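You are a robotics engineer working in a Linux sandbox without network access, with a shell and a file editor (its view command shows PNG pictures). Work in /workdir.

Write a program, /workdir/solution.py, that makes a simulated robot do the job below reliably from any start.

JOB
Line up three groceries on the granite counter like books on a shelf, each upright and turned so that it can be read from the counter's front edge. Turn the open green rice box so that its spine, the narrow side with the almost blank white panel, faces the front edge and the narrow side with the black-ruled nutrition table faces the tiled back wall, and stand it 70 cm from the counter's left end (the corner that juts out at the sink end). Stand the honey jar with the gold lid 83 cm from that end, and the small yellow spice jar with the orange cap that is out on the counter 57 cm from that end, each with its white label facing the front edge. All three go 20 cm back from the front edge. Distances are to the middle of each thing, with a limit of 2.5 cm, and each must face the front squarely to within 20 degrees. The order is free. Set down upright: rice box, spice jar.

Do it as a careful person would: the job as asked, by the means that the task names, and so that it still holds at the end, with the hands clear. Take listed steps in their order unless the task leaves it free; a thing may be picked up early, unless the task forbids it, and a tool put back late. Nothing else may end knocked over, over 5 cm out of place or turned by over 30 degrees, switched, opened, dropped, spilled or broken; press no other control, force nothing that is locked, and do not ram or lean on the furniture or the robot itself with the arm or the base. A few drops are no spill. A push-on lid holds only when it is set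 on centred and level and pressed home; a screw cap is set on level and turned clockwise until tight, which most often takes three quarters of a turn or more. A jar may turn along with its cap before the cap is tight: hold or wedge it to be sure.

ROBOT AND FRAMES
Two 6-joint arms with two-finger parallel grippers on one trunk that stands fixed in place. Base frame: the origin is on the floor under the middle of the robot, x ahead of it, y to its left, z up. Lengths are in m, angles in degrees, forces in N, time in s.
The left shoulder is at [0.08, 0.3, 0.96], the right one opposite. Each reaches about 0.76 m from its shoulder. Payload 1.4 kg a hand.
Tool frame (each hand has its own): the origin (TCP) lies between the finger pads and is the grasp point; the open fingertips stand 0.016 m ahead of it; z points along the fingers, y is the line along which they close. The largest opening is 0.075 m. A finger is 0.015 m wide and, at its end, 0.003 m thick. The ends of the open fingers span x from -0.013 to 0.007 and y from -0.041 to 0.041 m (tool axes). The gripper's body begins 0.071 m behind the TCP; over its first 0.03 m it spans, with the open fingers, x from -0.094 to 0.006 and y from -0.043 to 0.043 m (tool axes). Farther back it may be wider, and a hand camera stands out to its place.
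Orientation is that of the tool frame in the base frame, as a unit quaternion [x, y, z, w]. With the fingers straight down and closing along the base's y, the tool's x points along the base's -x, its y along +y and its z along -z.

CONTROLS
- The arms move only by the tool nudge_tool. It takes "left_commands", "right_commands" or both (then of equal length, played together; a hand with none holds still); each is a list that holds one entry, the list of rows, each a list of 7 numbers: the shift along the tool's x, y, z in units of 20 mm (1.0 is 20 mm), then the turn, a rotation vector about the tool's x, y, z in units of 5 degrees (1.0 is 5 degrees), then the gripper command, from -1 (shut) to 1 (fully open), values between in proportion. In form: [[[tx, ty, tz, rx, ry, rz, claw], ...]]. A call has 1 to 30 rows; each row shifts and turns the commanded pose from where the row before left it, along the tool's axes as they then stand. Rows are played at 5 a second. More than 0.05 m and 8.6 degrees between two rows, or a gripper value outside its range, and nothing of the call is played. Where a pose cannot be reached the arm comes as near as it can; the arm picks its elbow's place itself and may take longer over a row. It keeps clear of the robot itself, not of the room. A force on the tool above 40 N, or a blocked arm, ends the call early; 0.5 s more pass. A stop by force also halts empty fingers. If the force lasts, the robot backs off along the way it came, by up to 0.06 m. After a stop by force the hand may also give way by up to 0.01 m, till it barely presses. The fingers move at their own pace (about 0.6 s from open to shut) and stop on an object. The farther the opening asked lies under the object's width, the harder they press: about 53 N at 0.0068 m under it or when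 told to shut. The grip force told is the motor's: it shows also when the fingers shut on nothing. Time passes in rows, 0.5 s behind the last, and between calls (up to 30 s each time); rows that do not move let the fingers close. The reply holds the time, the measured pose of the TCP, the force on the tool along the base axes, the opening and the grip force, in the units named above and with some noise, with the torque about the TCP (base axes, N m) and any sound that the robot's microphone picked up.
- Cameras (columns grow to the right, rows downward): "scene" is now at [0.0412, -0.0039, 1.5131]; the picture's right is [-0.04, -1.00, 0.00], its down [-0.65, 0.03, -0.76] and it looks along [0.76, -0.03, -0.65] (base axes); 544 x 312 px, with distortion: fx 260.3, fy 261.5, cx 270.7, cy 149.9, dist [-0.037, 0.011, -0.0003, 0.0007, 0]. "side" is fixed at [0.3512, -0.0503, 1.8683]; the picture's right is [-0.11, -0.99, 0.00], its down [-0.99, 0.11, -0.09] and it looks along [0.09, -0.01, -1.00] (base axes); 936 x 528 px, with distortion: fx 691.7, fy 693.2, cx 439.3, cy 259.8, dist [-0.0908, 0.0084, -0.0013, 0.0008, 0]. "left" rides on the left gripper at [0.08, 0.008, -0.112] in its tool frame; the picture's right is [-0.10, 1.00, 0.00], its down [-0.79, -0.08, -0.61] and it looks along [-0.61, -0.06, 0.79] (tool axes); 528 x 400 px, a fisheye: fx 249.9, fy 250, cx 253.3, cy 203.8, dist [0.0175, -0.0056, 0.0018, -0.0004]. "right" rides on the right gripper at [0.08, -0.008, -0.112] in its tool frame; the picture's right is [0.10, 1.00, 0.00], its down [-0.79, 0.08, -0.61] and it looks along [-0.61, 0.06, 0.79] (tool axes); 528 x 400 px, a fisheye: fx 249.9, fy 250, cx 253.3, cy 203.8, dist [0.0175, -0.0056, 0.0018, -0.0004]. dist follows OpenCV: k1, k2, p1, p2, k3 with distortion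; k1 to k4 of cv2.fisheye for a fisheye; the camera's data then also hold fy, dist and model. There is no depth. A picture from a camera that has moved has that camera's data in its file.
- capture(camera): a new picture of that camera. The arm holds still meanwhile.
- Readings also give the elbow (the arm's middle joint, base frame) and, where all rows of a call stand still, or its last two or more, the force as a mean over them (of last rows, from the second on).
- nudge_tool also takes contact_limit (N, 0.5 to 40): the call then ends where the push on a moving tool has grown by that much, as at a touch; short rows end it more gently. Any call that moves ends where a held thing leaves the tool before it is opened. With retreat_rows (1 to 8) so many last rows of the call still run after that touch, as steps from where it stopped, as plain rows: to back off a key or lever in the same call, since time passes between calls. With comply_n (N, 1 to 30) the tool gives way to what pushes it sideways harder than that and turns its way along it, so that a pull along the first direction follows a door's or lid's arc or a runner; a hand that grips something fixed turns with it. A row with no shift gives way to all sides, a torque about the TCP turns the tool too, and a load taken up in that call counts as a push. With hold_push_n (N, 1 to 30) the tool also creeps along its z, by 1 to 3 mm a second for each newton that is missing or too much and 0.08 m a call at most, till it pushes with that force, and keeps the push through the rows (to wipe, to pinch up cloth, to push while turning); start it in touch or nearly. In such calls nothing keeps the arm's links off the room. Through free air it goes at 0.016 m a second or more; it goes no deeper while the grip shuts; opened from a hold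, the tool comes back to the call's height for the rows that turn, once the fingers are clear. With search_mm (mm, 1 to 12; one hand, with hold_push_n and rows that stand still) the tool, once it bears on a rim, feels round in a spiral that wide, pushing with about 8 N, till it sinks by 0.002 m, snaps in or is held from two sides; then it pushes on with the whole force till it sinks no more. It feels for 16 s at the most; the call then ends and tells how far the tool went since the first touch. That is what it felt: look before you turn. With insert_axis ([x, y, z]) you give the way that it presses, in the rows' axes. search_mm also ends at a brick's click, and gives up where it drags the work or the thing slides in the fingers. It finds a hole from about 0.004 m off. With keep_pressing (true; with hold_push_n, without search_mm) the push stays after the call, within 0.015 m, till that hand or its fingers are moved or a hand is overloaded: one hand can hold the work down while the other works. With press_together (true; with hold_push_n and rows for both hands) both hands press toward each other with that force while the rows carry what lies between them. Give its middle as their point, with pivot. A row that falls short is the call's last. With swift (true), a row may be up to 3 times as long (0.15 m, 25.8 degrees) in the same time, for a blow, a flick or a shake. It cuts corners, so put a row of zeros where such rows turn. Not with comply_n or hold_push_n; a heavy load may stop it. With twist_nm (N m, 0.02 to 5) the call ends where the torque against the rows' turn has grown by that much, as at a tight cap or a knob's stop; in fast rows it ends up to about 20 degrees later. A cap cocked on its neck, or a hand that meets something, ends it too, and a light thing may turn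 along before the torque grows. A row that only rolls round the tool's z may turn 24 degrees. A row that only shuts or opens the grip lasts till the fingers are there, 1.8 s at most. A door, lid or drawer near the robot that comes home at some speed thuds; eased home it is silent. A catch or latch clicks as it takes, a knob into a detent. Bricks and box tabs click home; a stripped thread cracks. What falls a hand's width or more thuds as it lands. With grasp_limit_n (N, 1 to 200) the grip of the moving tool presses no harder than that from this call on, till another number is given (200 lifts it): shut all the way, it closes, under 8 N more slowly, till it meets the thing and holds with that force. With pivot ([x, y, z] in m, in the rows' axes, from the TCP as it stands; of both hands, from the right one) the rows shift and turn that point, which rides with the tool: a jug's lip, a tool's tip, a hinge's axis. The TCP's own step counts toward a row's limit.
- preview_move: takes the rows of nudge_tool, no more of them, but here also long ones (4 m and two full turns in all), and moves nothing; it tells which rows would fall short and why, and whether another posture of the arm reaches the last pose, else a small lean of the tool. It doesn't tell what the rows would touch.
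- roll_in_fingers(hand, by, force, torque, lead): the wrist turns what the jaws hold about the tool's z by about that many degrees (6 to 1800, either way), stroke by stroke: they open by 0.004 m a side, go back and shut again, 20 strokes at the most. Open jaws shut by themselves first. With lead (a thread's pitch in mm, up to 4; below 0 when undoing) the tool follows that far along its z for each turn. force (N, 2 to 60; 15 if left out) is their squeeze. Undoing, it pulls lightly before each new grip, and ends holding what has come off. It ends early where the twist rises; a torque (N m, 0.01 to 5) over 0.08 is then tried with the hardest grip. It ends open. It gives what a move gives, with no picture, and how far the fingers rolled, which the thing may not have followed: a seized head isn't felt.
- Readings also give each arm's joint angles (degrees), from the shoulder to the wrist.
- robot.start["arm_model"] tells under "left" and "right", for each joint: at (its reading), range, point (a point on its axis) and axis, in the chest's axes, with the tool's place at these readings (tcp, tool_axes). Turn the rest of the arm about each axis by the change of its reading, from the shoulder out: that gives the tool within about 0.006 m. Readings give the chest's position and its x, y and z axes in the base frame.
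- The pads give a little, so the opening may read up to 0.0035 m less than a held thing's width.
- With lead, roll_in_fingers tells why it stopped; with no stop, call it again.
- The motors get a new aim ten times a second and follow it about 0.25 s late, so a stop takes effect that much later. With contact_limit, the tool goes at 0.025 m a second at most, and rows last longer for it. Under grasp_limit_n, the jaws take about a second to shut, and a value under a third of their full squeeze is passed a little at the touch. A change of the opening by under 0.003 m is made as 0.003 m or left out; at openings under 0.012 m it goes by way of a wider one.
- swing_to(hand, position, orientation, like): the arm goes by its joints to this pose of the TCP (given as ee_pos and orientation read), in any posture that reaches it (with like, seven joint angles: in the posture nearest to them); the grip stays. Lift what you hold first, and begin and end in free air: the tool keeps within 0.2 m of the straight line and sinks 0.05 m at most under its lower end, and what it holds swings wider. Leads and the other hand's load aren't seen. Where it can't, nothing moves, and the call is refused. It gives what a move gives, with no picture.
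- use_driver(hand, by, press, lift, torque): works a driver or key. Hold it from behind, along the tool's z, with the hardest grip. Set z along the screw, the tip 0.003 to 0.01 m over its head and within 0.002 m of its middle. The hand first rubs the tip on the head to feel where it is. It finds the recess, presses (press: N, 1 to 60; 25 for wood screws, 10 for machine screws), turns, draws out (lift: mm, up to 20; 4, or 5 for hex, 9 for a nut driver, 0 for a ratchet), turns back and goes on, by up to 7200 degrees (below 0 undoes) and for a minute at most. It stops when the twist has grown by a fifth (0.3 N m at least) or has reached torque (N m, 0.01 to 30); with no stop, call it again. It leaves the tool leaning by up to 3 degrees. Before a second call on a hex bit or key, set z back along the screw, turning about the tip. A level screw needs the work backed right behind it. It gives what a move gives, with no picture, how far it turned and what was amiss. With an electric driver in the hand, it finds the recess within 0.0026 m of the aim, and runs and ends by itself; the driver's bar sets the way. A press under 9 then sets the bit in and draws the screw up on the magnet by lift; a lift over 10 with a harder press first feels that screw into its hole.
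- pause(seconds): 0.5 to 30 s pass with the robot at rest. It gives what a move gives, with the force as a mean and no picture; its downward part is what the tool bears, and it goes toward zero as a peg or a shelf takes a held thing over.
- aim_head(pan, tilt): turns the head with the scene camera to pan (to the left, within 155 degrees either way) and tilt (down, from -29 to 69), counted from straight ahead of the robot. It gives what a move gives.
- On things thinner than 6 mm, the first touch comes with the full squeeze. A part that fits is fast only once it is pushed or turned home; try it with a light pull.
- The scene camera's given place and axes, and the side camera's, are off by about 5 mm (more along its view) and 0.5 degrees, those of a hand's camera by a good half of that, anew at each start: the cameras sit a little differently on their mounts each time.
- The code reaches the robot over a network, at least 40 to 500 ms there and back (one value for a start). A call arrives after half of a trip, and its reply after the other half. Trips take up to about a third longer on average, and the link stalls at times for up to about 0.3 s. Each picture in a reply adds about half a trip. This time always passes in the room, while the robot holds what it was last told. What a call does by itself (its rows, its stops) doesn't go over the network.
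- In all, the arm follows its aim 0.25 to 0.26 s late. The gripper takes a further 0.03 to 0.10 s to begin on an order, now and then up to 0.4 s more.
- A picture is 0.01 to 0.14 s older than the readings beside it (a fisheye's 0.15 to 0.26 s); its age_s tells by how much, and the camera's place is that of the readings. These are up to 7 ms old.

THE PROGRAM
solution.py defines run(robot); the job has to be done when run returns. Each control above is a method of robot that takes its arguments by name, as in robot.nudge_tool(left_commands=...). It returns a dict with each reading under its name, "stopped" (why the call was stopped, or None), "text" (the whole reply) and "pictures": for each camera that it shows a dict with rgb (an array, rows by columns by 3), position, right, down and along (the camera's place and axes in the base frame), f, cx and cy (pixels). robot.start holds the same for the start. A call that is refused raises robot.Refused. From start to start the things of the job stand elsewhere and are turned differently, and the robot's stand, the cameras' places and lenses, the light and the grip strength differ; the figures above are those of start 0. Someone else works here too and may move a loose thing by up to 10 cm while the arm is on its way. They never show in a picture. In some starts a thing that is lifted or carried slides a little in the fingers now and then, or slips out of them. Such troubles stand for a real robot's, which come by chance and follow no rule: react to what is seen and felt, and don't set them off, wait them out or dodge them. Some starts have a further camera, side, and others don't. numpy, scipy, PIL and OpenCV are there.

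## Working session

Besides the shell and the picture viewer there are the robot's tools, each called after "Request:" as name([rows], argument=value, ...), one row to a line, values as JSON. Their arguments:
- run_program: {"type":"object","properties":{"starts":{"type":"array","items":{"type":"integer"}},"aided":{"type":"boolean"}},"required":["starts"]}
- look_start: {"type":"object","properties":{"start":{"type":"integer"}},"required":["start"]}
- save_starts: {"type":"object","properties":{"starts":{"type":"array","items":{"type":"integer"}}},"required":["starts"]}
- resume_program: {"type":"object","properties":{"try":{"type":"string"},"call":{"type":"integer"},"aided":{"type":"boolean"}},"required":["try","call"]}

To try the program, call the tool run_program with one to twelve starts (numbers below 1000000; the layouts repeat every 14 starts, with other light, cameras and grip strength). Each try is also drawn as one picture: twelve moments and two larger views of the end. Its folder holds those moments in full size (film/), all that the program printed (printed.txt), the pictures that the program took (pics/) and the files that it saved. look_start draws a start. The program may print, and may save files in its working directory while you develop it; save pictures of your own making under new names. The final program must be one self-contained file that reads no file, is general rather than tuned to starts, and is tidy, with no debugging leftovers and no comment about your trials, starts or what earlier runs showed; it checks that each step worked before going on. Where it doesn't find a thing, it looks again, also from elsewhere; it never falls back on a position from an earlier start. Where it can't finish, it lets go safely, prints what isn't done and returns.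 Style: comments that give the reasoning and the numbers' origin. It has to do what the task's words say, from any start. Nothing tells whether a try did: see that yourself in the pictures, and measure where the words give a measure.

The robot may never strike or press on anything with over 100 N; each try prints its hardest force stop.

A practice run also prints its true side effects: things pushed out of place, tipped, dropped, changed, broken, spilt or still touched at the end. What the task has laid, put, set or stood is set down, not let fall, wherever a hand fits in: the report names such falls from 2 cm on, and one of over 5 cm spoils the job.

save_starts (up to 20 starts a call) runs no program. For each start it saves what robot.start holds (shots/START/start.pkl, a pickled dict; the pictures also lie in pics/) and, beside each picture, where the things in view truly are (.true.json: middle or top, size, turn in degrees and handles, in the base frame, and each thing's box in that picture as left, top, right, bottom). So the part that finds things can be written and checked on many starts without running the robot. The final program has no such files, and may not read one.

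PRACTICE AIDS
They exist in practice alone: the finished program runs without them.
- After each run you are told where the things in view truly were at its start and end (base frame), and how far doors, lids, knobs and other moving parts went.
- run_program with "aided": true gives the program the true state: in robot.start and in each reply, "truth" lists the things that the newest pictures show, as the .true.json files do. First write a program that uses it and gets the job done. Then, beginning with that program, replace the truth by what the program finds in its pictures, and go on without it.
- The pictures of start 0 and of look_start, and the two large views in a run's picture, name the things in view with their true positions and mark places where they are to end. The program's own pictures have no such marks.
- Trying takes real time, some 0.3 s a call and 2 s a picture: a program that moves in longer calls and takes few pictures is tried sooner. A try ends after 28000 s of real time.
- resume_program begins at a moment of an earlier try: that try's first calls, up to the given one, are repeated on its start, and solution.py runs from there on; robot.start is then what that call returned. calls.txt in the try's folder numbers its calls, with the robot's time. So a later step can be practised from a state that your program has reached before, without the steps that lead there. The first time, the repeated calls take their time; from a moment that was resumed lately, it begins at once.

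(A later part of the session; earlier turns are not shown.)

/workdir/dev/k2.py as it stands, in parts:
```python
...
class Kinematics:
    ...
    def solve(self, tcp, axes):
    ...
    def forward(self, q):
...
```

```bash
cd /workdir; cat dev/p2_things.py; cat dev/t_counter.py; cat dev/t_find.py
```

```text
from p1_camera import *  #DEV


# ---------------------------------------------------------------- the three groceries

def lattice(*axes):
    """All combinations of the axes' values, one to a row."""
    return np.stack(np.meshgrid(*axes, indexing="ij"), -1).reshape(-1, len(axes))


def climb(score, view, pose, steps):
    """The best pose (x, y, facing) near a first guess and its score, on ever finer grids."""
    for shift, turn in steps:
        offsets = np.arange(-4, 5) * shift
        poses = pose + lattice(offsets, offsets, np.arange(-3, 4) * turn if turn else [0.0])
        scores = score(view, poses)
        pose = poses[np.argmax(scores)]
    return pose, scores.max()


class Thing:
    """A grocery: where its foot stands, and the bearing of the side that is to be read."""

    def __init__(self, name, along):
        self.name, self.along = name, along
        self.foot, self.facing = None, None


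class Jar(Thing):
    """Sizes in m over the foot; `label` is its half angle, `lid` and `fill` name colour classes."""

    def __init__(self, name, along, radius, lid_radius, height, label, lid, fill, lettering, small_print):
        super().__init__(name, along)
        self.lettering, self.small_print = lettering, small_print
        self.radius, self.lid_radius, self.height, self.label = radius, lid_radius, height, label
        self.lid, self.fill = lid, fill
        across, beside = np.linspace(-0.95, 0.95, 12), np.array([0.001, 0.0025, 0.004])

        def band(r, low, high, share=1.0):
            s, z = lattice(across * share, np.linspace(low, high, 5)).T
            return np.c_[r * s, r * np.sqrt(1 - s * s), z]

        def flanks(r, low, high):
            u, z = lattice(np.r_[r + beside, -r - beside], np.linspace(low, high, 4)).T
            return np.c_[u, 0 * u, z]

        def ring(radii, first, last):
            r, angle = lattice(radii, np.linspace(first, last, 9)).T
            return r[:, None] * heading(angle) + height * UP

        # Marks: a colour class, where it must or must not be (across the view, toward
        # the camera, up), and a weight. Lids begin at 85 mm and labels end at 57 mm.
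        self.marks = [(lid, band(lid_radius, 0.086, height - 0.001), 0.4),
                      (lid, ring(lid_radius * np.array([0.4, 0.7, 0.95]), 0, 320), 0.15),
                      (lid, flanks(lid_radius, 0.087, height - 0.002), -0.3),
                      (lid, ring(lid_radius + 2 * beside, 200, 340), -0.15),
                      (lid, band(lid_radius, 0.079, 0.084, 0.7), -0.15),
                      (fill, band(radius, 0.058, 0.066), 0.45),
                      (fill, flanks(radius, 0.058, 0.066), -0.2),
                      (fill, band(radius, 0.049, 0.056), -0.1)]

    def score(self, view, poses):
        foot = np.c_[poses[:, :2], np.full(len(poses), TOP)]
        toward = heading(bearing(view.position - foot))
        frames = np.stack([np.cross(UP, toward), toward, 0 * toward + UP], 1)
        return sum(weight * view.sample(foot[:, None] + points @ frames, view.classes[name])[0].mean(1)
                   for name, points, weight in self.marks)

    def search(self, view, places):
        """The best fit (pose, score) among places on the counter."""
        hint = (view.sample(places + 0.095 * UP, blur(view.classes[self.lid], 2))[0]
                + view.sample(places + 0.055 * UP, blur(view.classes[self.fill], 2))[0])
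        poses = places[np.argsort(-hint)[:600]] * [1, 1, 0]
        return climb(self.score, view, poses[np.argmax(self.score(view, poses))], [(0.002, 0), (0.0005, 0)])

    def label_misfit(self, view, foot):
        """For each whole degree of facing, how badly the label would explain the view."""
        toward = bearing(view.position - foot)
        aside = np.arange(-66.0, 67.0, 2.0)
        z, angle = np.meshgrid(np.arange(0.011, 0.0545, 0.001), toward + aside, indexing="ij")
        colour, seen = view.sample(foot + self.radius * heading(angle) + z[..., None] * UP, view.colour)
        red, yellow = hues(colour)
        light = np.log(colour[..., 1] + 0.03)
        white = np.percentile(light, 80, axis=0)
        # Paper is grey and about as bright as the granite; the fillings are coloured or dark.
        tint = np.percentile(red + 0.6 * yellow, 40, axis=0)
        paper = ramp(tint, 0.35, 0.12) * ramp(white, -0.9, -0.55)
        ink = np.clip(red + yellow - np.percentile(red + yellow, 30, axis=0), -0.1, 0.3)
        dark = np.clip(white - light - 0.5 * np.maximum(ink, 0), 0, 0.4)
        weight = np.cos(np.radians(aside)) * seen.all(0)
        on_label = wrap(toward + aside - np.arange(360.0)[:, None])
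        misfit = (np.abs(paper - ramp(np.abs(on_label), self.label + 3, self.label - 3)) * weight).sum(1)
        # With no end of the label in view the print decides: coloured lettering and a frame
        # on the middle panel, black small print and a bar code on the wings.
        for image, blocks in ((ink, self.lettering), (dark, self.small_print)):
            drawn = np.zeros((360,) + z.shape, np.float32)
            for left, right, low, high, strength in blocks:
                drawn += strength * ((ramp(on_label, left - 2, left + 2) * ramp(on_label, right + 2, right - 2))[:, None]
                                     * ((z > low) & (z < high)))
            misfit += 25 * (((image - drawn) ** 2 - image ** 2).mean(1) * weight * paper).sum(1)
        return misfit / max(weight.sum(), 1.0)


class Box(Thing):
    """The rice box. Its own x points out of the spine, the side that is to be read."""

    half = np.array([0.0555, 0.022])    # half its length and thickness
    height = 0.172                      # with the flaps, which stand up from 0.148 and lean in

    def faces(self):
        """Each upright face: its axes, its distance from the middle, half its width, if it is wide."""
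        for angle in (0, 90, 180, 270):
            wide = angle % 180 == 90
            yield np.array([heading(angle), heading(angle + 90), UP]), *self.half[::-1 if wide else 1], wide

    @staticmethod
    def placed(points, poses):
        frames = np.stack([heading(poses[:, 2]), heading(poses[:, 2] + 90), 0 * poses + UP], 1)
        return (poses * [1, 1, 0] + TOP * UP)[:, None] + points @ frames

    def score(self, view, poses):
        """How much green lies where these poses would show it, less what lies where they wouldn't."""
        total = 0.0
        for frame, out, half, wide in self.faces():
            row = np.linspace(-1, 1, 10 if wide else 6) * (half - 0.002)
            marks = [(lattice([out], row, [0.139, 0.146, 0.156, 0.167]), 2.0),      # top and flaps
                     (lattice([out - 0.003], 0.8 * row, [0.175, 0.181]), -1.0),     # the brown mouth
                     (lattice([out + 0.003, out + 0.008], row, [0.0]), -1.0),       # the granite before it
                     (lattice([out], row[[0, -1]], np.linspace(0.01, 0.13, 8)), 1.5) if wide else
                     (lattice([out], 0.7 * row, np.linspace(0.03, 0.125, 4)), -1.0)]  # the white panel
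            toward = heading(bearing(view.position - self.placed(out * frame[:1], poses)[:, 0]))
            shown = np.maximum((toward * heading(poses[:, 2] + bearing(frame[0]))).sum(-1), 0)
            for points, weight in marks:
                green, seen = view.sample(self.placed(points @ frame, poses), view.classes["green"])
                total = total + weight * half * shown * ((green - 0.3) * seen).mean(1)
        return total / 0.16

    def sharpen(self, view, pose, steps):
        """Fits the edges that the view shows, by pairs of points on the card and just off it."""
        eye = Rotation.from_euler("z", -pose[2], degrees=True).apply(view.position - [*pose[:2], TOP])
        gaps = np.array([0.4, 0.8, 1.3]) * max(length(eye) / view.focal[0], 0.002)
        edges = []
        for frame, out, half, wide in self.faces():
            toward = heading(bearing(eye - out * frame[0]))
            if toward @ frame[0] < 0.1:
                continue
            aside, ups = np.cross(UP, toward), np.linspace(0.02, 0.13, 10)
            if toward @ frame[0] > 0.3:
                row = np.linspace(-0.85, 0.85, 16 if wide else 6) * half
                edges += [(lattice([out - 0.003], row, [self.height]) @ frame, -UP, UP),
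                          (lattice([out], row, [0.0]) @ frame, UP, frame[0])]
                if not wide:
                    edges.append((lattice([out], 0.8 * row, [0.136]) @ frame, UP, -UP))
            for side in (1, -1):
                if not wide:            # the white panel leaves a green border of 3 mm
                    edges.append((lattice([out], [side * 0.019], ups) @ frame, side * aside, -side * aside))
                elif heading(bearing(eye - side * half * frame[1])) @ (side * frame[1]) < 0.1:
                    edges.append((lattice([out], [side * half], ups) @ frame, -side * aside, side * aside))
        on, off = (np.concatenate([edge[0] + gap * edge[i] for edge in edges for gap in gaps]) for i in (1, 2))

        def contrast(view, poses):
            (a, seen_a), (b, seen_b) = (view.sample(self.placed(p, poses), view.classes["card"]) for p in (on, off))
            return ((a - b) * (seen_a & seen_b)).mean(1)

        return climb(contrast, view, pose, steps)

    def search(self, view, places):
        """The best fit (pose, score) among places on the counter; which end is which stays open."""
        soft = blur(view.classes["green"], 2)
        hint = sum(view.sample(places + z * UP, soft)[0] for z in (0.02, 0.06, 0.1, 0.14, 0.16))
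        best = places[np.argsort(-hint)[:1200:2]]
        poses = np.concatenate([best * [1, 1, 0] + [0, 0, angle] for angle in range(0, 180, 10)])
        starts = poses[np.argsort(-self.score(view, poses))[[0, 2, 6, 15]]]
        fits = [self.sharpen(view, pose, [(0.002, 3)]) for pose in starts]
        pose, _ = max(fits, key=lambda fit: fit[1] + 0.3 * self.score(view, fit[0][None])[0])
        pose, contrast = self.sharpen(view, pose, [(0.001, 1.5), (0.0005, 0.7)])
        return pose, contrast + 0.5 * self.score(view, pose[None])[0]

    def ruling(self, view, foot, facing):
        """How strongly the middle of a narrow side's panel is ruled: near 0 if it is blank."""
        z, across = np.meshgrid(np.arange(0.06, 0.115, 0.0005), np.linspace(-0.012, 0.012, 15), indexing="ij")
        points = foot + self.half[0] * heading(facing) + across[..., None] * heading(facing + 90) + z[..., None] * UP
        colour, seen = view.sample(points, view.colour)
        rows = np.log(colour.mean((1, 2)) + 0.03)
        rows -= np.polyval(np.polyfit(z[:, 0], rows, 2), z[:, 0])
        return rows.std() if seen.all() else None


def groceries():
    return [Box("rice box", 0.70),
            Jar("honey jar", 0.83, 0.035, 0.0295, 0.099, 96, "gold", "honey",
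                lettering=[(-36, 36, 0.035, 0.044, 0.2), (-25, 27, 0.046, 0.052, 0.1), (-6, 6, 0.019, 0.027, 0.25),
                           (-55, -52, 0.0, 0.06, 0.1), (53, 56, 0.0, 0.06, 0.1)],
                small_print=[(-89, -63, 0.038, 0.052, 0.2), (63, 90, 0.033, 0.052, 0.15), (66, 91, 0.015, 0.024, 0.35),
                             (-12, 12, 0.030, 0.033, 0.2)]),
            Jar("spice jar", 0.57, 0.0215, 0.0195, 0.103, 127, "cap", "spice",
                lettering=[(-44, 46, 0.036, 0.043, 0.2), (-35, 38, 0.046, 0.053, 0.15),
                           (-54, -50, 0.0, 0.06, 0.1), (51, 55, 0.0, 0.06, 0.1)],
                small_print=[(-119, -65, 0.041, 0.053, 0.2), (65, 119, 0.036, 0.053, 0.15), (73, 112, 0.015, 0.025, 0.35),
                             (-12, 16, 0.030, 0.033, 0.1)])]
import pickle,sys,json,time,glob
sys.path.insert(0,'dev')
from p1_camera import *
np.set_printoptions(precision=1,suppress=True,linewidth=200)
for f in sorted(glob.glob('runs/00[45]*/data.pkl')):
    P=pickle.load(open(f,'rb')); D=P['data']; s=int(f.split('start')[1].split('/')[0])
    st=D[0]['truth']['counter front strip']['top']; cx,cy=st[0]-.13,st[1]+.995
    vs=[View(d['pic']) for d in D[:6]]
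    t=time.time(); C=Counter(vs); t=time.time()-t
    ns=[]
    for d in D:
        v=View(d['pic']); C.inl=0
        d['view']=v.moved(C.mount) if d['cam']=='scene' else C.locate(v)
        if d['cam']!='scene': ns.append(C.inl if d['view'] else -C.inl)
        d['raw']=v; del d['pic']
    print(s,'corner err',(C.corner[:2]-[cx,cy])*1000,'back',round(C.back,2),'mount',C.mount[:3]*1000,np.degrees(C.mount[3:]),round(t,1),ns)
    pickle.dump((C,D,P['start']),open(f'dev/loc{s}.pkl','wb'))
import pickle,sys,glob,time
sys.path.insert(0,'dev')
from p2_things import *
import collections
np.set_printoptions(precision=1,suppress=True,linewidth=200)
TN={'rice box':'long grain rice box'}
S=collections.defaultdict(list)
for f in sorted(glob.glob('dev/loc*.pkl')):
    C,D,_=pickle.load(open(f,'rb'))
    allp=C.place(*lattice(np.arange(0,1.5,.005),np.arange(0.01,.45,.005)).T)
    for k,d in enumerate(D):
        if d['cam']=='scene' and k not in(0,4,5): continue
        v=C.balance(d['view'])
        for th in groceries()[:int(sys.argv[1])]:
            t=d['truth'][TN.get(th.name,th.name)]; c=np.array(t['centre']); c[2]=TOP
            if d['cam']!='scene' and d['tag']!=t['name']: continue
            pl=allp if d['cam']=='scene' else c+[.013,.02,0]+lattice(np.arange(-.12,.12,.003),np.arange(-.12,.12,.003),[0])
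            t0=time.time(); p,sc=th.search(v,pl); t0=time.time()-t0
            e=np.r_[p[:2]-c[:2],0]; h=bearing(c-v.position); ey=wrap(2*(p[2]-t['yaw']))/2 if th.name=='rice box' else 0
            if th.name!='rice box':
                m=th.label_misfit(v,np.r_[p[:2],TOP]); f0=np.argmin(m); ey=wrap(f0-(t['yaw']-90)); amb=(m-m.min())[np.abs(wrap(np.arange(360)-f0))>15].min()
                if d['cam']!='scene' and (abs(ey)>4 or amb<.05): print('   yaw',f,k,th.name,'rel',round(wrap(t['yaw']-90-h-180)),'err',ey,'amb',amb.round(3),m.min().round(2))
            elif d['cam']!='scene':
                S['ruling',d['cam']=='left'].append([th.ruling(v,np.r_[p[:2],TOP],p[2]%180+(0 if d['cam']=='left' else 180)) or np.nan])
            far=pl[length(pl-c)>.07]; _,sc2=th.search(v,far[length(far-c)>.1])
            r=[e@heading(h)*1000,e@heading(h+90)*1000,ey,sc,sc2,t0]
            S[th.name,d['cam']=='scene'].append(r)
            if length(e)>.006 or (abs(ey)>4 and th.name=='rice box'): print(f,k,d['cam'],th.name,np.round(r,2))
np.set_printoptions(precision=2)
for k,v in sorted(S.items()):
    v=np.array(v); print(k,len(v),'med',np.median(v,0),'sd',v.std(0),'\n      min',v.min(0),'max',v.max(0))
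```

View /workdir/start0/pics/000_scene.png

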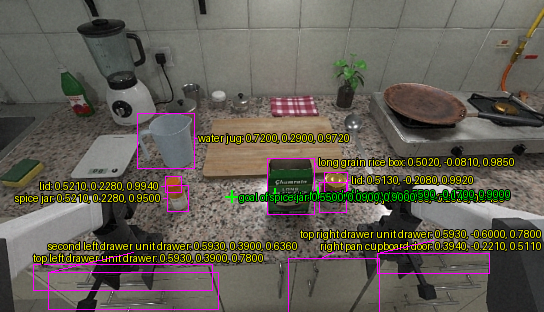

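```bash
cd /workdir; python3 - <<'E'
import pickle,json,glob,numpy as np
for s in range(14):
    f=sorted(glob.glob(f'shots/{s}/pics/*scene*.true.json')+glob.glob(f'shots/{s}/*scene*.true.json'))
    T=json.load(open(f[0]))
    T=T if isinstance(T,list) else T.get('things',T)
    d={t['name']:t for t in T}
    st=d['counter front strip']['top']
    print(s,'front',round(st[0]-.13,3),'goalbox y',round(st[1]+.31,3),[ (n[:5],[round(x,3) for x in d[n]['centre'][:2]],round(d[n]['yaw'])) for n in ('long grain rice box','honey jar','spice jar') if n in d])
P=pickle.load(open('shots/0/start.pkl','rb'))
print(P.keys()); print(P['arm_model']['left'])
E
cat dev/mont.py; nproc; free -g
```

```text
0 front 0.35 goalbox y -0.04 [('long ', [0.502, -0.081], -90), ('honey', [0.513, -0.208], -163), ('spice', [0.521, 0.228], 4)]
1 front 0.35 goalbox y -0.04 [('long ', [0.468, -0.036], -90), ('honey', [0.55, -0.409], 146), ('spice', [0.529, 0.211], 8)]
2 front 0.3 goalbox y 0.01 [('long ', [0.458, -0.09], -90), ('honey', [0.494, -0.344], -86), ('spice', [0.473, 0.281], -58)]
3 front 0.35 goalbox y 0.06 [('long ', [0.477, 0.003], -90), ('honey', [0.511, -0.299], 56), ('spice', [0.521, 0.31], -35)]
4 front 0.35 goalbox y -0.04 [('long ', [0.508, -0.122], -90), ('honey', [0.549, -0.393], -127), ('spice', [0.544, 0.215], -135)]
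5 front 0.35 goalbox y 0.06 [('long ', [0.469, 0.023], -90), ('honey', [0.521, -0.126], 167), ('spice', [0.523, 0.327], -95)]
6 front 0.35 goalbox y -0.04 [('long ', [0.456, -0.112], -90), ('honey', [0.511, -0.278], -74), ('spice', [0.519, 0.233], 125)]
7 front 0.35 goalbox y -0.04 [('long ', [0.501, -0.052], -90), ('honey', [0.547, -0.299], -136), ('spice', [0.54, 0.217], -56)]
8 front 0.35 goalbox y -0.04 [('long ', [0.501, -0.105], -90), ('honey', [0.549, -0.248], -120), ('spice', [0.572, 0.231], 55)]
9 front 0.35 goalbox y 0.01 [('long ', [0.442, 0.003], -90), ('honey', [0.511, -0.273], -12), ('spice', [0.536, 0.272], -143)]
10 front 0.35 goalbox y -0.09 [('long ', [0.469, -0.14], -90), ('honey', [0.547, -0.388], -105), ('spice', [0.562, 0.179], 150)]
11 front 0.35 goalbox y -0.04 [('long ', [0.495, -0.173], -90), ('honey', [0.542, -0.39], -172), ('spice', [0.516, 0.22], -137)]
12 front 0.35 goalbox y -0.04 [('long ', [0.459, -0.067], -90), ('honey', [0.528, -0.249], 173), ('spice', [0.511, 0.214], -96)]
13 front 0.35 goalbox y 0.01 [('long ', [0.503, 0.018], -90), ('honey', [0.559, -0.342], 157), ('spice', [0.552, 0.289], 169)]
dict_keys(['stopped', 'text', 'time_s', 'left_ee_pos', 'left_orientation', 'left_ft_force', 'left_ft_torque', 'left_grip_width', 'left_grasp_force', 'left_joint angles', 'left_elbow', 'right_ee_pos', 'right_orientation', 'right_ft_force', 'right_ft_torque', 'right_grip_width', 'right_grasp_force', 'right_joint angles', 'right_elbow', 'chest position', 'chest axes', 'head pan, tilt', 'pictures', 'arm_model'])
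{'at': [0.09, 7.84, 0.0, 118.25, 53.7, 89.82, -0.31], 'range': [[-148.0, 173.0], [-88.0, 118.0], [0.0, 0.0], [2.0, 175.0], [-88.0, 88.0], [2.0, 178.0], [-118.0, 118.0]], 'point': [[0.06, 0.3, -0.0409], [0.08, 0.2999, 0.0], [0.08, 0.2999, 0.0], [0.116, 0.2999, 0.2615], [0.3493, 0.2995, 0.1657], [0.3891, 0.2995, 0.0918], [0.3497, 0.2994, 0.0564]], 'axis': [[0.0, 0.0, -1.0], [0.0016, 1.0, 0.0], [0.0, 0.0, 0.0], [0.0016, 1.0, 0.0], [0.0016, 1.0, 0.0], [1.0, -0.0016, 0.0035], [-0.0035, 0.0031, 1.0]], 'slides': [False, False, False, False, False, False, False], 'tcp': [0.3062, 0.2993, -0.0748], 'tool_axes': [[-1.0, 0.007, -0.0035], [0.0071, 1.0, -0.003], [0.0035, -0.0031, -1.0]]}
import sys
from PIL import Image, ImageDraw
# usage: mont.py out cols scale files...
out,cols,sc=sys.argv[1],int(sys.argv[2]),float(sys.argv[3])
ims=[]
for f in sys.argv[4:]:
    i=Image.open(f).convert('RGB')
    if f.endswith(('_left.png','_right.png')): i=i.rotate(180)
    i=i.resize((int(i.width*sc),int(i.height*sc)),Image.LANCZOS)
    ImageDraw.Draw(i).text((2,2),f.replace('runs/','').replace('/pics',''),fill=(255,255,0))
    ims.append(i)
W=max(i.width for i in ims);H=max(i.height for i in ims)
M=Image.new('RGB',(W*cols,H*((len(ims)+cols-1)//cols)))
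for k,i in enumerate(ims): M.paste(i,((k%cols)*W,(k//cols)*H))
M.save(out)
2
               total        used        free      shared  buff/cache   available
Mem:               3           0           3           0           0           3
Swap:              0           0           0
```

```bash
cd /workdir; cat > dev/t_delta.py <<'E'
import pickle,sys,glob
sys.path.insert(0,'dev')
from p2_things import *
from k2 import *
np.set_printoptions(precision=1,suppress=True,linewidth=200)
for f in sorted(glob.glob('dev/loc*.pkl'))[:5]:
    C,D,S=pickle.load(open(f,'rb'))
    for side in('left','right'):
        K=Kinematics(S,side); print(f,side)
        for d in D:
            if d['cam']!=side: continue
            p=np.array(d['read'][side+'_ee_pos']);R=Rotation.from_quat(d['read'][side+'_orientation']).as_matrix()
            M=d['view'].axes@d['raw'].axes.T
            pt=d['view'].position+M@(p-d['raw'].position); Rt=M@R
            q,_=K.solve(p,R); qt,_=K.solve(pt,Rt)
            print('  q',q.round(0),'dq',qt-q,'dp',(pt-p)*1000,'rot',np.degrees(Rotation.from_matrix(M).as_rotvec()))
E
python3 dev/t_delta.py
```

```text
dev/loc1.pkl leftTraceback (most recent call last):
  File "/workdir/dev/t_delta.py", line 12, in <module>
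    p=np.array(d['read'][side+'_ee_pos']);R=Rotation.from_quat(d['read'][side+'_orientation']).as_matrix()
               ~~~~~~~~~^^^^^^^^^^^^^^^^
KeyError: 'left_ee_pos'
```

```bash
cd /workdir; python3 - <<'E'
import re
s=open('dev/t_delta.py').read()
s=s.replace("p=np.array(d['read'][side+'_ee_pos']);R=Rotation.from_quat(d['read'][side+'_orientation']).as_matrix()","if side+'_ee_pos' not in d['read']: continue\n            p=np.array(d['read'][side+'_ee_pos']);R=Rotation.from_quat(d['read'][side+'_orientation']).as_matrix()").replace("[:5]","[:9]")
open('dev/t_delta.py','w').write(s)
E
python3 dev/t_delta.py
```

```text
dev/loc1.pkl left
dev/loc1.pkl right
dev/loc14.pkl left
  q [-11.  19.  81.  59.  44. -62.] dq [ 0.5  0.7 -0.9  0.1  0.1  0.7] dp [ 2.5 -2.8 -0.2] rot [-0.1  0.4  0. ]
  q [ 13.  -0. 104.  32.  99.   9.] dq [-0.1  0.9 -0.8  0.7  0.2 -0.6] dp [ 1.4  1.2 -2.6] rot [ 0.7  0.8 -0.2]
  q [ 29.  27.  69.  72. 138.  74.] dq [-0.3  0.6 -0.8  0.9  0.3 -0.7] dp [ 0.2  3.1 -0.4] rot [ 1.   0.9 -0.1]
  q [38. 11. 74. 46. 85. -4.] dq [ 0.1  1.7 -1.8  1.5  0.8 -0.9] dp [ 3.6 -0.2 -4.4] rot [ 1.7  0.2 -0.1]
  q [ 20.  39.  46.  61.  34. -52.] dq [ 0.5  3.  -5.8  3.7  0.9 -0.3] dp [ 2.9 -3.2 -0.3] rot [ 1.   0.3 -0.1]
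dev/loc14.pkl right
  q [ 17.   0.  97.  40. 101.  12.] dq [-1.  -1.   0.3  1.4 -1.9  1.6] dp [-6.6 -1.9  0.9] rot [ 2.3  1.1 -0.8]
  q [ -6.   7.  90.  48.  51. -43.] dq [-1.8 -0.3 -0.3  1.9 -2.5  0.9] dp [-6.9 -4.5  4.4] rot [ 2.7  1.5 -0.9]
  q [  2.   4.  82.  57.  46. -43.] dq [-2.3 -0.4 -0.1  2.1 -2.7  0.5] dp [-6.7 -8.3  3.6] rot [ 2.4  1.9 -1. ]
dev/loc18.pkl left
  q [ -9.  23.  75.  58.  45. -58.] dq [-0.1 -2.4  3.1 -2.9  0.  -1.6] dp [-1.1  1.3  3.2] rot [ 1.  -3.1 -0.9]
  q [14.  5. 99. 33. 99. 10.] dq [ 0.5 -2.2  2.3 -1.6  0.7 -1.8] dp [-5.   1.   4.2] rot [ 1.4 -1.6 -1.2]
  q [ 29.  34.  58.  75. 138.  73.] dq [ 0.9 -2.3  3.7 -1.7  0.7 -0.6] dp [-7.7 -1.6  1.3] rot [ 0.7 -0.3 -1.1]
  q [42. 19. 65. 47. 88. -1.] dq [ 1.2 -1.3  1.9 -1.8  1.7 -1.7] dp [-2.9 -2.2  3. ] rot [ 0.9 -2.6 -1. ]
  q [ 24.  46.  36.  61.  36. -46.] dq [ 1.  -4.   7.4 -6.   1.2 -0.9] dp [-2.6 -5.7  1.6] rot [-0.2 -3.5 -0.6]
dev/loc18.pkl right
  q [  7.  25.  66.  64. 134.  57.] dq [-0.2 -1.6  1.8 -0.2 -0.3  1.6] dp [-5.4 -1.1  1.8] rot [ 0.9 -1.  -1.1]
  q [-15.   7.  89.  41.  80. -11.] dq [-0.9 -0.6  0.2  0.4 -0.7  1.2] dp [-4.1 -2.8  2. ] rot [ 1.4 -0.1 -1.3]
  q [ -6.   7.  78.  64.  42. -51.] dq [-1.2  0.3 -0.6  0.9 -0.7  0.8] dp [-0.8 -5.9  1.1] rot [ 1.   1.1 -1.3]
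dev/loc2.pkl left
dev/loc2.pkl right
dev/loc20.pkl left
  q [-12.  18.  81.  59.  44. -62.] dq [ 0.  -0.2 -0.1  1.1  2.2 -0.8] dp [-3.2  5.3 -2.8] rot [2.2 0.7 0.3]
  q [ 12.  -1. 105.  33.  98.   8.] dq [ 0.7 -0.8  0.6  1.   2.2 -0.1] dp [-6.1  3.2  0.1] rot [1.8 0.3 0.8]
  q [ 29.  25.  71.  71. 138.  73.] dq [ 1.1 -0.1 -0.1  1.4  2.   0.7] dp [-4.2 -1.3  3.4] rot [ 1.9 -0.3 -0.2]
  q [47.  8. 78. 45. 92.  2.] dq [ 1.  -0.7  0.8  0.8  3.  -0.2] dp [-3.3  5.5 -1.6] rot [ 2.1 -1.   1.1]
  q [ 26.  27.  67.  46.  37. -44.] dq [ 0.4  0.1 -0.5  1.6  2.6 -1. ] dp [ 0.5  2.4 -4.6] rot [ 2.4 -0.6  0.7]
dev/loc20.pkl right
  q [  4.  -4. 101.  39.  93.   3.] dq [ 0.9 -1.8  0.7  1.4  1.  -1.3] dp [-10.3   1.    2.9] rot [-1.6  0.3  1.1]
  q [-17.  12.  83.  60.  45. -57.] dq [-0.7 -0.6 -0.2  2.4  0.  -2.9] dp [-7.6 -3.7  2.1] rot [-0.9 -0.1  1.2]
  q [ -5.  -4.  89.  64.  43. -51.] dq [-1.6  0.1 -2.   4.4 -0.  -4. ] dp [-6.5 -9.9  4.3] rot [-1.4 -0.3  0.7]
dev/loc22.pkl left
  q [-10.  31.  62.  64.  44. -61.] dq [-0.7 -1.2  1.8 -1.2 -0.4 -1.3] dp [-1.2  5.1  1.7] rot [ 0.2 -1.5 -0.2]
  q [11. 10. 93. 33. 97.  8.] dq [ 0.  -1.7  2.1 -1.3  0.5 -1.2] dp [-4.4  3.1  1.6] rot [ 1.  -0.9 -0.5]
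  q [ 26.  38.  51.  74. 137.  68.] dq [ 0.6 -1.   1.9 -0.7  1.2 -0.2] dp [-3.9 -0.2  0.8] rot [ 1.2 -0.2 -0.4]
  q [41. 15. 70. 47. 87. -2.] dq [ 0.5 -1.5  2.3 -1.3  1.4 -1.2] dp [-2.4  2.8 -0.7] rot [ 1.1 -1.6 -0.3]
  q [ 22.  40.  45.  58.  36. -48.] dq [-0.1 -1.4  2.5 -1.6  0.4 -1.1] dp [ 0.1  1.7 -0.7] rot [ 0.1 -1.5 -0.2]
dev/loc22.pkl right
  q [ 8.  5. 91. 39. 96.  6.] dq [-1.5  4.7 -3.3  3.7 -1.2  2.5] dp [  4.4  -5.2 -20.7] rot [ 1.9  5.3 -2.6]
  q [-11.  18.  77.  55.  48. -49.] dq [ 0.5  5.5 -5.9  5.2 -0.4  4.7] dp [  3.1   6.4 -12.5] rot [ 3.5  7.4 -2.4]
  q [ -3.   5.  80.  61.  44. -48.] dq [-0.2  5.1 -4.1  4.2 -0.6  4. ] dp [  4.    1.4 -13.8] rot [ 2.4  8.1 -2.3]
dev/loc24.pkl left
  q [ -3.  25.  72.  54.  47. -52.] dq [ 0.5 -1.9  3.5 -4.1  0.3 -3.7] dp [ 3.6 -1.7  0. ] rot [ 1.9 -4.9 -2.7]
  q [ 19.  11.  91.  35. 103.  13.] dq [ 0.8 -1.2  2.3 -2.7  0.9 -4.3] dp [-0.7 -0.5  0.1] rot [ 3.1 -1.7 -3.2]
  q [48. 14. 70. 46. 93.  2.] dq [ 1.7 -0.2  1.4 -2.7  2.1 -4.2] dp [ 0.1 -7.4 -0. ] rot [ 2.  -4.3 -2.7]
  q [ 28.  33.  58.  47.  39. -41.] dq [ 1.1 -0.5  1.7 -3.6  1.  -3.7] dp [ 4.1 -9.3 -1.1] rot [-0.4 -5.7 -2.2]
dev/loc24.pkl right
  q [-15.   6.  90.  40.  80. -10.] dq [ 0.2 -0.5  0.3 -0.4  0.8  0.1] dp [-0.5 -0.5  1.7] rot [-0.6 -0.3 -0.4]
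  q [-10.   1.  84.  69.  40. -57.] dq [ 0.1 -0.5  0.3 -0.2  0.6 -0.1] dp [-1.1 -0.5  0.4] rot [-0.6 -0.3 -0.1]
dev/loc25.pkl left
  q [-10.  17.  83.  57.  45. -60.] dq [ 0.9 -3.7  3.7 -4.7  2.7  0.4] dp [0.8 0.3 7. ] rot [ 3.  -4.   0.5]
  q [ 15.  -1. 105.  33. 100.  10.] dq [ 1.1 -3.3  2.2 -3.   3.   0. ] dp [-1.3  1.  15. ] rot [ 0.9 -4.5  1. ]
  q [ 31.  27.  68.  74. 139.  76.] dq [ 1.6 -3.9  4.7 -3.4  2.8  1.6] dp [-5.4 -2.6 10.4] rot [ 0.2 -4.5 -0. ]
  q [49. 26. 54. 51. 93.  3.] dq [ 2.6 -1.   0.7 -3.2  4.6  0.6] dp [ -4.2 -11.8  13.7] rot [-1.2 -4.2  1.4]
  q [ 30.  48.  34.  55.  40. -39.] dq [ 2.4 -5.8  9.9 -9.2  4.2  1.3] dp [ -5.6 -14.    7.5] rot [-0.2 -4.7  1.2]
dev/loc25.pkl right
  q [-15.   5.  91.  40.  80. -11.] dq [ 0.5  4.5 -3.5  3.9 -0.4  0.9] dp [  4.4   4.8 -17.3] rot [2.1 4.6 0.1]
  q [-15.   9.  73.  77.  38. -64.] dq [ 0.8  3.6 -2.7  3.  -0.7  1.6] dp [ 2.7  6.3 -9. ] rot [2.2 4.7 0.1]
dev/loc27.pkl left
  q [-18.  33.  59.  74.  42. -72.] dq [-1.9 -3.   3.  -2.  -0.8 -0.9] dp [-5.2 11.8  9.9] rot [ 0.3 -2.7  1.1]
  q [ 2.  4. 99. 32. 91.  1.] dq [-1.  -4.6  3.4 -2.7 -1.3  1.2] dp [-7.6  3.2 16.5] rot [-1.8 -4.   0.9]
  q [ 20.  24.  74.  60. 135.  60.] dq [ 0.6 -5.   5.6 -4.3 -0.3  2.5] dp [-6.6 -4.3 10.4] rot [-2.8 -4.9  0.9]
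  q [ 23.   0.  85.  47.  74. -14.] dq [-0.1 -4.2  2.4 -2.1 -0.3  1.7] dp [-9.5  2.7 17.1] rot [-2.6 -2.6  1. ]
  q [  8.  41.  39.  85.  29. -74.] dq [-0.7 -5.6  8.2 -4.8 -0.3 -0.2] dp [-6.6  5.6  7.7] rot [-0.6 -2.4  0.5]
dev/loc27.pkl right
  q [ 14.  33.  52.  77. 137.  66.] dq [-1.6  1.4 -1.5  0.9 -2.6 -2.4] dp [ 0.8 -6.5 -8.2] rot [1.3 2.9 0.8]
  q [-7.  7. 90. 39. 86. -5.] dq [-0.2  2.3 -1.7  1.3 -1.9 -0.8] dp [ 4.   2.7 -8.2] rot [1.1 1.7 1.7]
  q [-23.  32.  54.  75.  43. -65.] dq [ 0.5  1.4 -1.6  0.9 -1.9  0.5] dp [ 3.7  7.5 -0.6] rot [2.2 0.3 0.8]
  q [ 19.   6.  82.  46.  57. -27.] dq [-0.5  1.6 -0.9  1.2 -1.8 -1. ] dp [ 1.1  1.  -7.1] rot [0.2 1.6 1.4]
```

```bash
cd /workdir; cat > dev/t_delta2.py <<'E'
import pickle,sys,glob
sys.path.insert(0,'dev')
from p2_things import *
from k2 import *
np.set_printoptions(precision=1,suppress=True,linewidth=200)
E={k:[] for k in('none','world','dq','fit1','fitall','res')}
for f in sorted(glob.glob('dev/loc*.pkl')):
    C,D,S=pickle.load(open(f,'rb'))
    for side in('left','right'):
        K=Kinematics(S,side); L=[]
        for d in D:
            if d['cam']!=side or side+'_ee_pos' not in d['read']: continue
            p=np.array(d['read'][side+'_ee_pos']);R=Rotation.from_quat(d['read'][side+'_orientation']).as_matrix()
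            M=d['view'].axes@d['raw'].axes.T
            pt=d['view'].position+M@(p-d['raw'].position); Rt=M@R
            L.append((p,R,pt,Rt,K.solve(p,R)[0],K.solve(pt,Rt)[0]))
        def err(p,R,l): return np.r_[(p-l[2])*1000,np.degrees(Rotation.from_matrix(R@l[3].T).as_rotvec())]
        def model(x,l):
            p,R,_,_=K.forward(l[4]+x[:6]); return p+R@x[6:9]/1000,R@Rotation.from_rotvec(np.radians(x[9:12])).as_matrix()
        def fit(ls):
            return least_squares(lambda x: np.r_[np.concatenate([err(*model(x,l),l)/[1,1,1,.3,.3,.3] for l in ls]),x[:6]/2,x[6:9]/3,x[9:]/.4],np.zeros(12)).x
        if len(L)<2: continue
        x=fit(L); print(f,side,x)
        for l in L: E['res'].append(err(*model(x,l),l))
        for i in range(1,len(L)):
            a,b=L[i-1],L[i]
            E['none'].append(err(b[0],b[1],b))
            E['world'].append(err(b[0]+a[2]-a[0],a[3]@a[1].T@b[1],b))
            E['dq'].append(err(*K.forward(b[4]+a[5]-a[4])[:2],b))
            E['fit1'].append(err(*model(fit([a]),b),b))
            E['fitall'].append(err(*model(fit(L[:i]),b),b))
for k,v in E.items(): v=np.array(v); print(k,np.sqrt((v**2).mean(0)),np.abs(v).max(0))
E
python3 dev/t_delta2.py
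```

```text
dev/loc14.pkl left [ 0.1  0.5  0.1  0.3  0.2 -0.5 -4.2  1.8  0.3 -0.3  0.1 -0. ]
dev/loc14.pkl right [-1.3  0.  -0.3  1.1 -2.1  1.4  1.8  0.3 -4.4 -0.1 -0.1  0.1]
dev/loc18.pkl left [ 0.7 -1.4  0.8 -0.8  0.4 -1.7  4.3  1.9  1.7 -0.7 -0.1  0. ]
dev/loc18.pkl right [-0.4 -0.3  0.2  0.1 -0.3  1.5  1.1 -3.3 -2.7 -0.  -0.   0.1]
dev/loc20.pkl left [ 0.7 -0.  -0.2  0.7  2.2 -0.2  3.4  0.7 -2.5 -0.2  0.3 -0. ]
dev/loc20.pkl right [ 0.3  0.1 -0.4  0.9  0.7 -1.4  2.9  1.5 -8.8 -0.  -0.1 -0.1]
dev/loc22.pkl left [ 0.1 -0.5  0.1  0.   0.4 -1.1  3.5  0.5 -0.7 -0.3 -0.4  0. ]
dev/loc22.pkl right [-0.5  2.9 -0.6  3.1 -0.7  3.3 -9.7 -4.5  2.7 -0.1 -0.1  0.2]
dev/loc24.pkl left [ 0.9 -0.5  1.6 -2.5  0.5 -4.2  0.   0.5 -0.6 -0.6 -0.2  0.2]
dev/loc24.pkl right [ 0.1 -0.4  0.1 -0.1  0.7 -0.   0.1  0.6  0.3  0.  -0.1 -0. ]
dev/loc25.pkl left [ 1.9 -2.4  1.9 -3.   2.9  0.3  1.2  2.6  1.1 -0.9 -0.2 -0. ]
dev/loc25.pkl right [ 0.2  3.3 -1.4  2.8 -0.9  0.6 -4.7  0.1  0.8  0.1  0.1  0. ]
dev/loc27.pkl left [-0.2 -2.5 -1.2 -0.  -0.   1.5 14.7  0.5  2.1  0.4 -0.  -0.1]
dev/loc27.pkl right [-0.6  0.4  1.4 -0.  -2.1 -1.  -7.8 -0.2  1.7 -0.   0.1 -0. ]
none [4.6 5.2 7.1 1.7 3.  1.2] [ 9.5 14.  17.1  3.5  8.1  3.2]
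world [2.4 4.8 4.2 1.  1.2 0.5] [ 4.7 11.6  9.3  2.5  3.2  1.4]
dq [2.5 5.4 5.  0.6 0.7 0.2] [ 6.  14.  15.   1.9  2.   0.4]
fit1 [2.4 4.6 4.2 0.6 0.9 0.2] [ 6.5 13.1 12.8  2.2  2.6  0.4]
fitall [2.9 4.8 3.2 0.6 0.5 0.2] [ 7.1 14.4  8.5  2.2  2.3  0.3]
res [1.4 2.3 1.9 0.3 0.2 0.1] [4.1 7.7 5.5 0.7 0.6 0.3]
```

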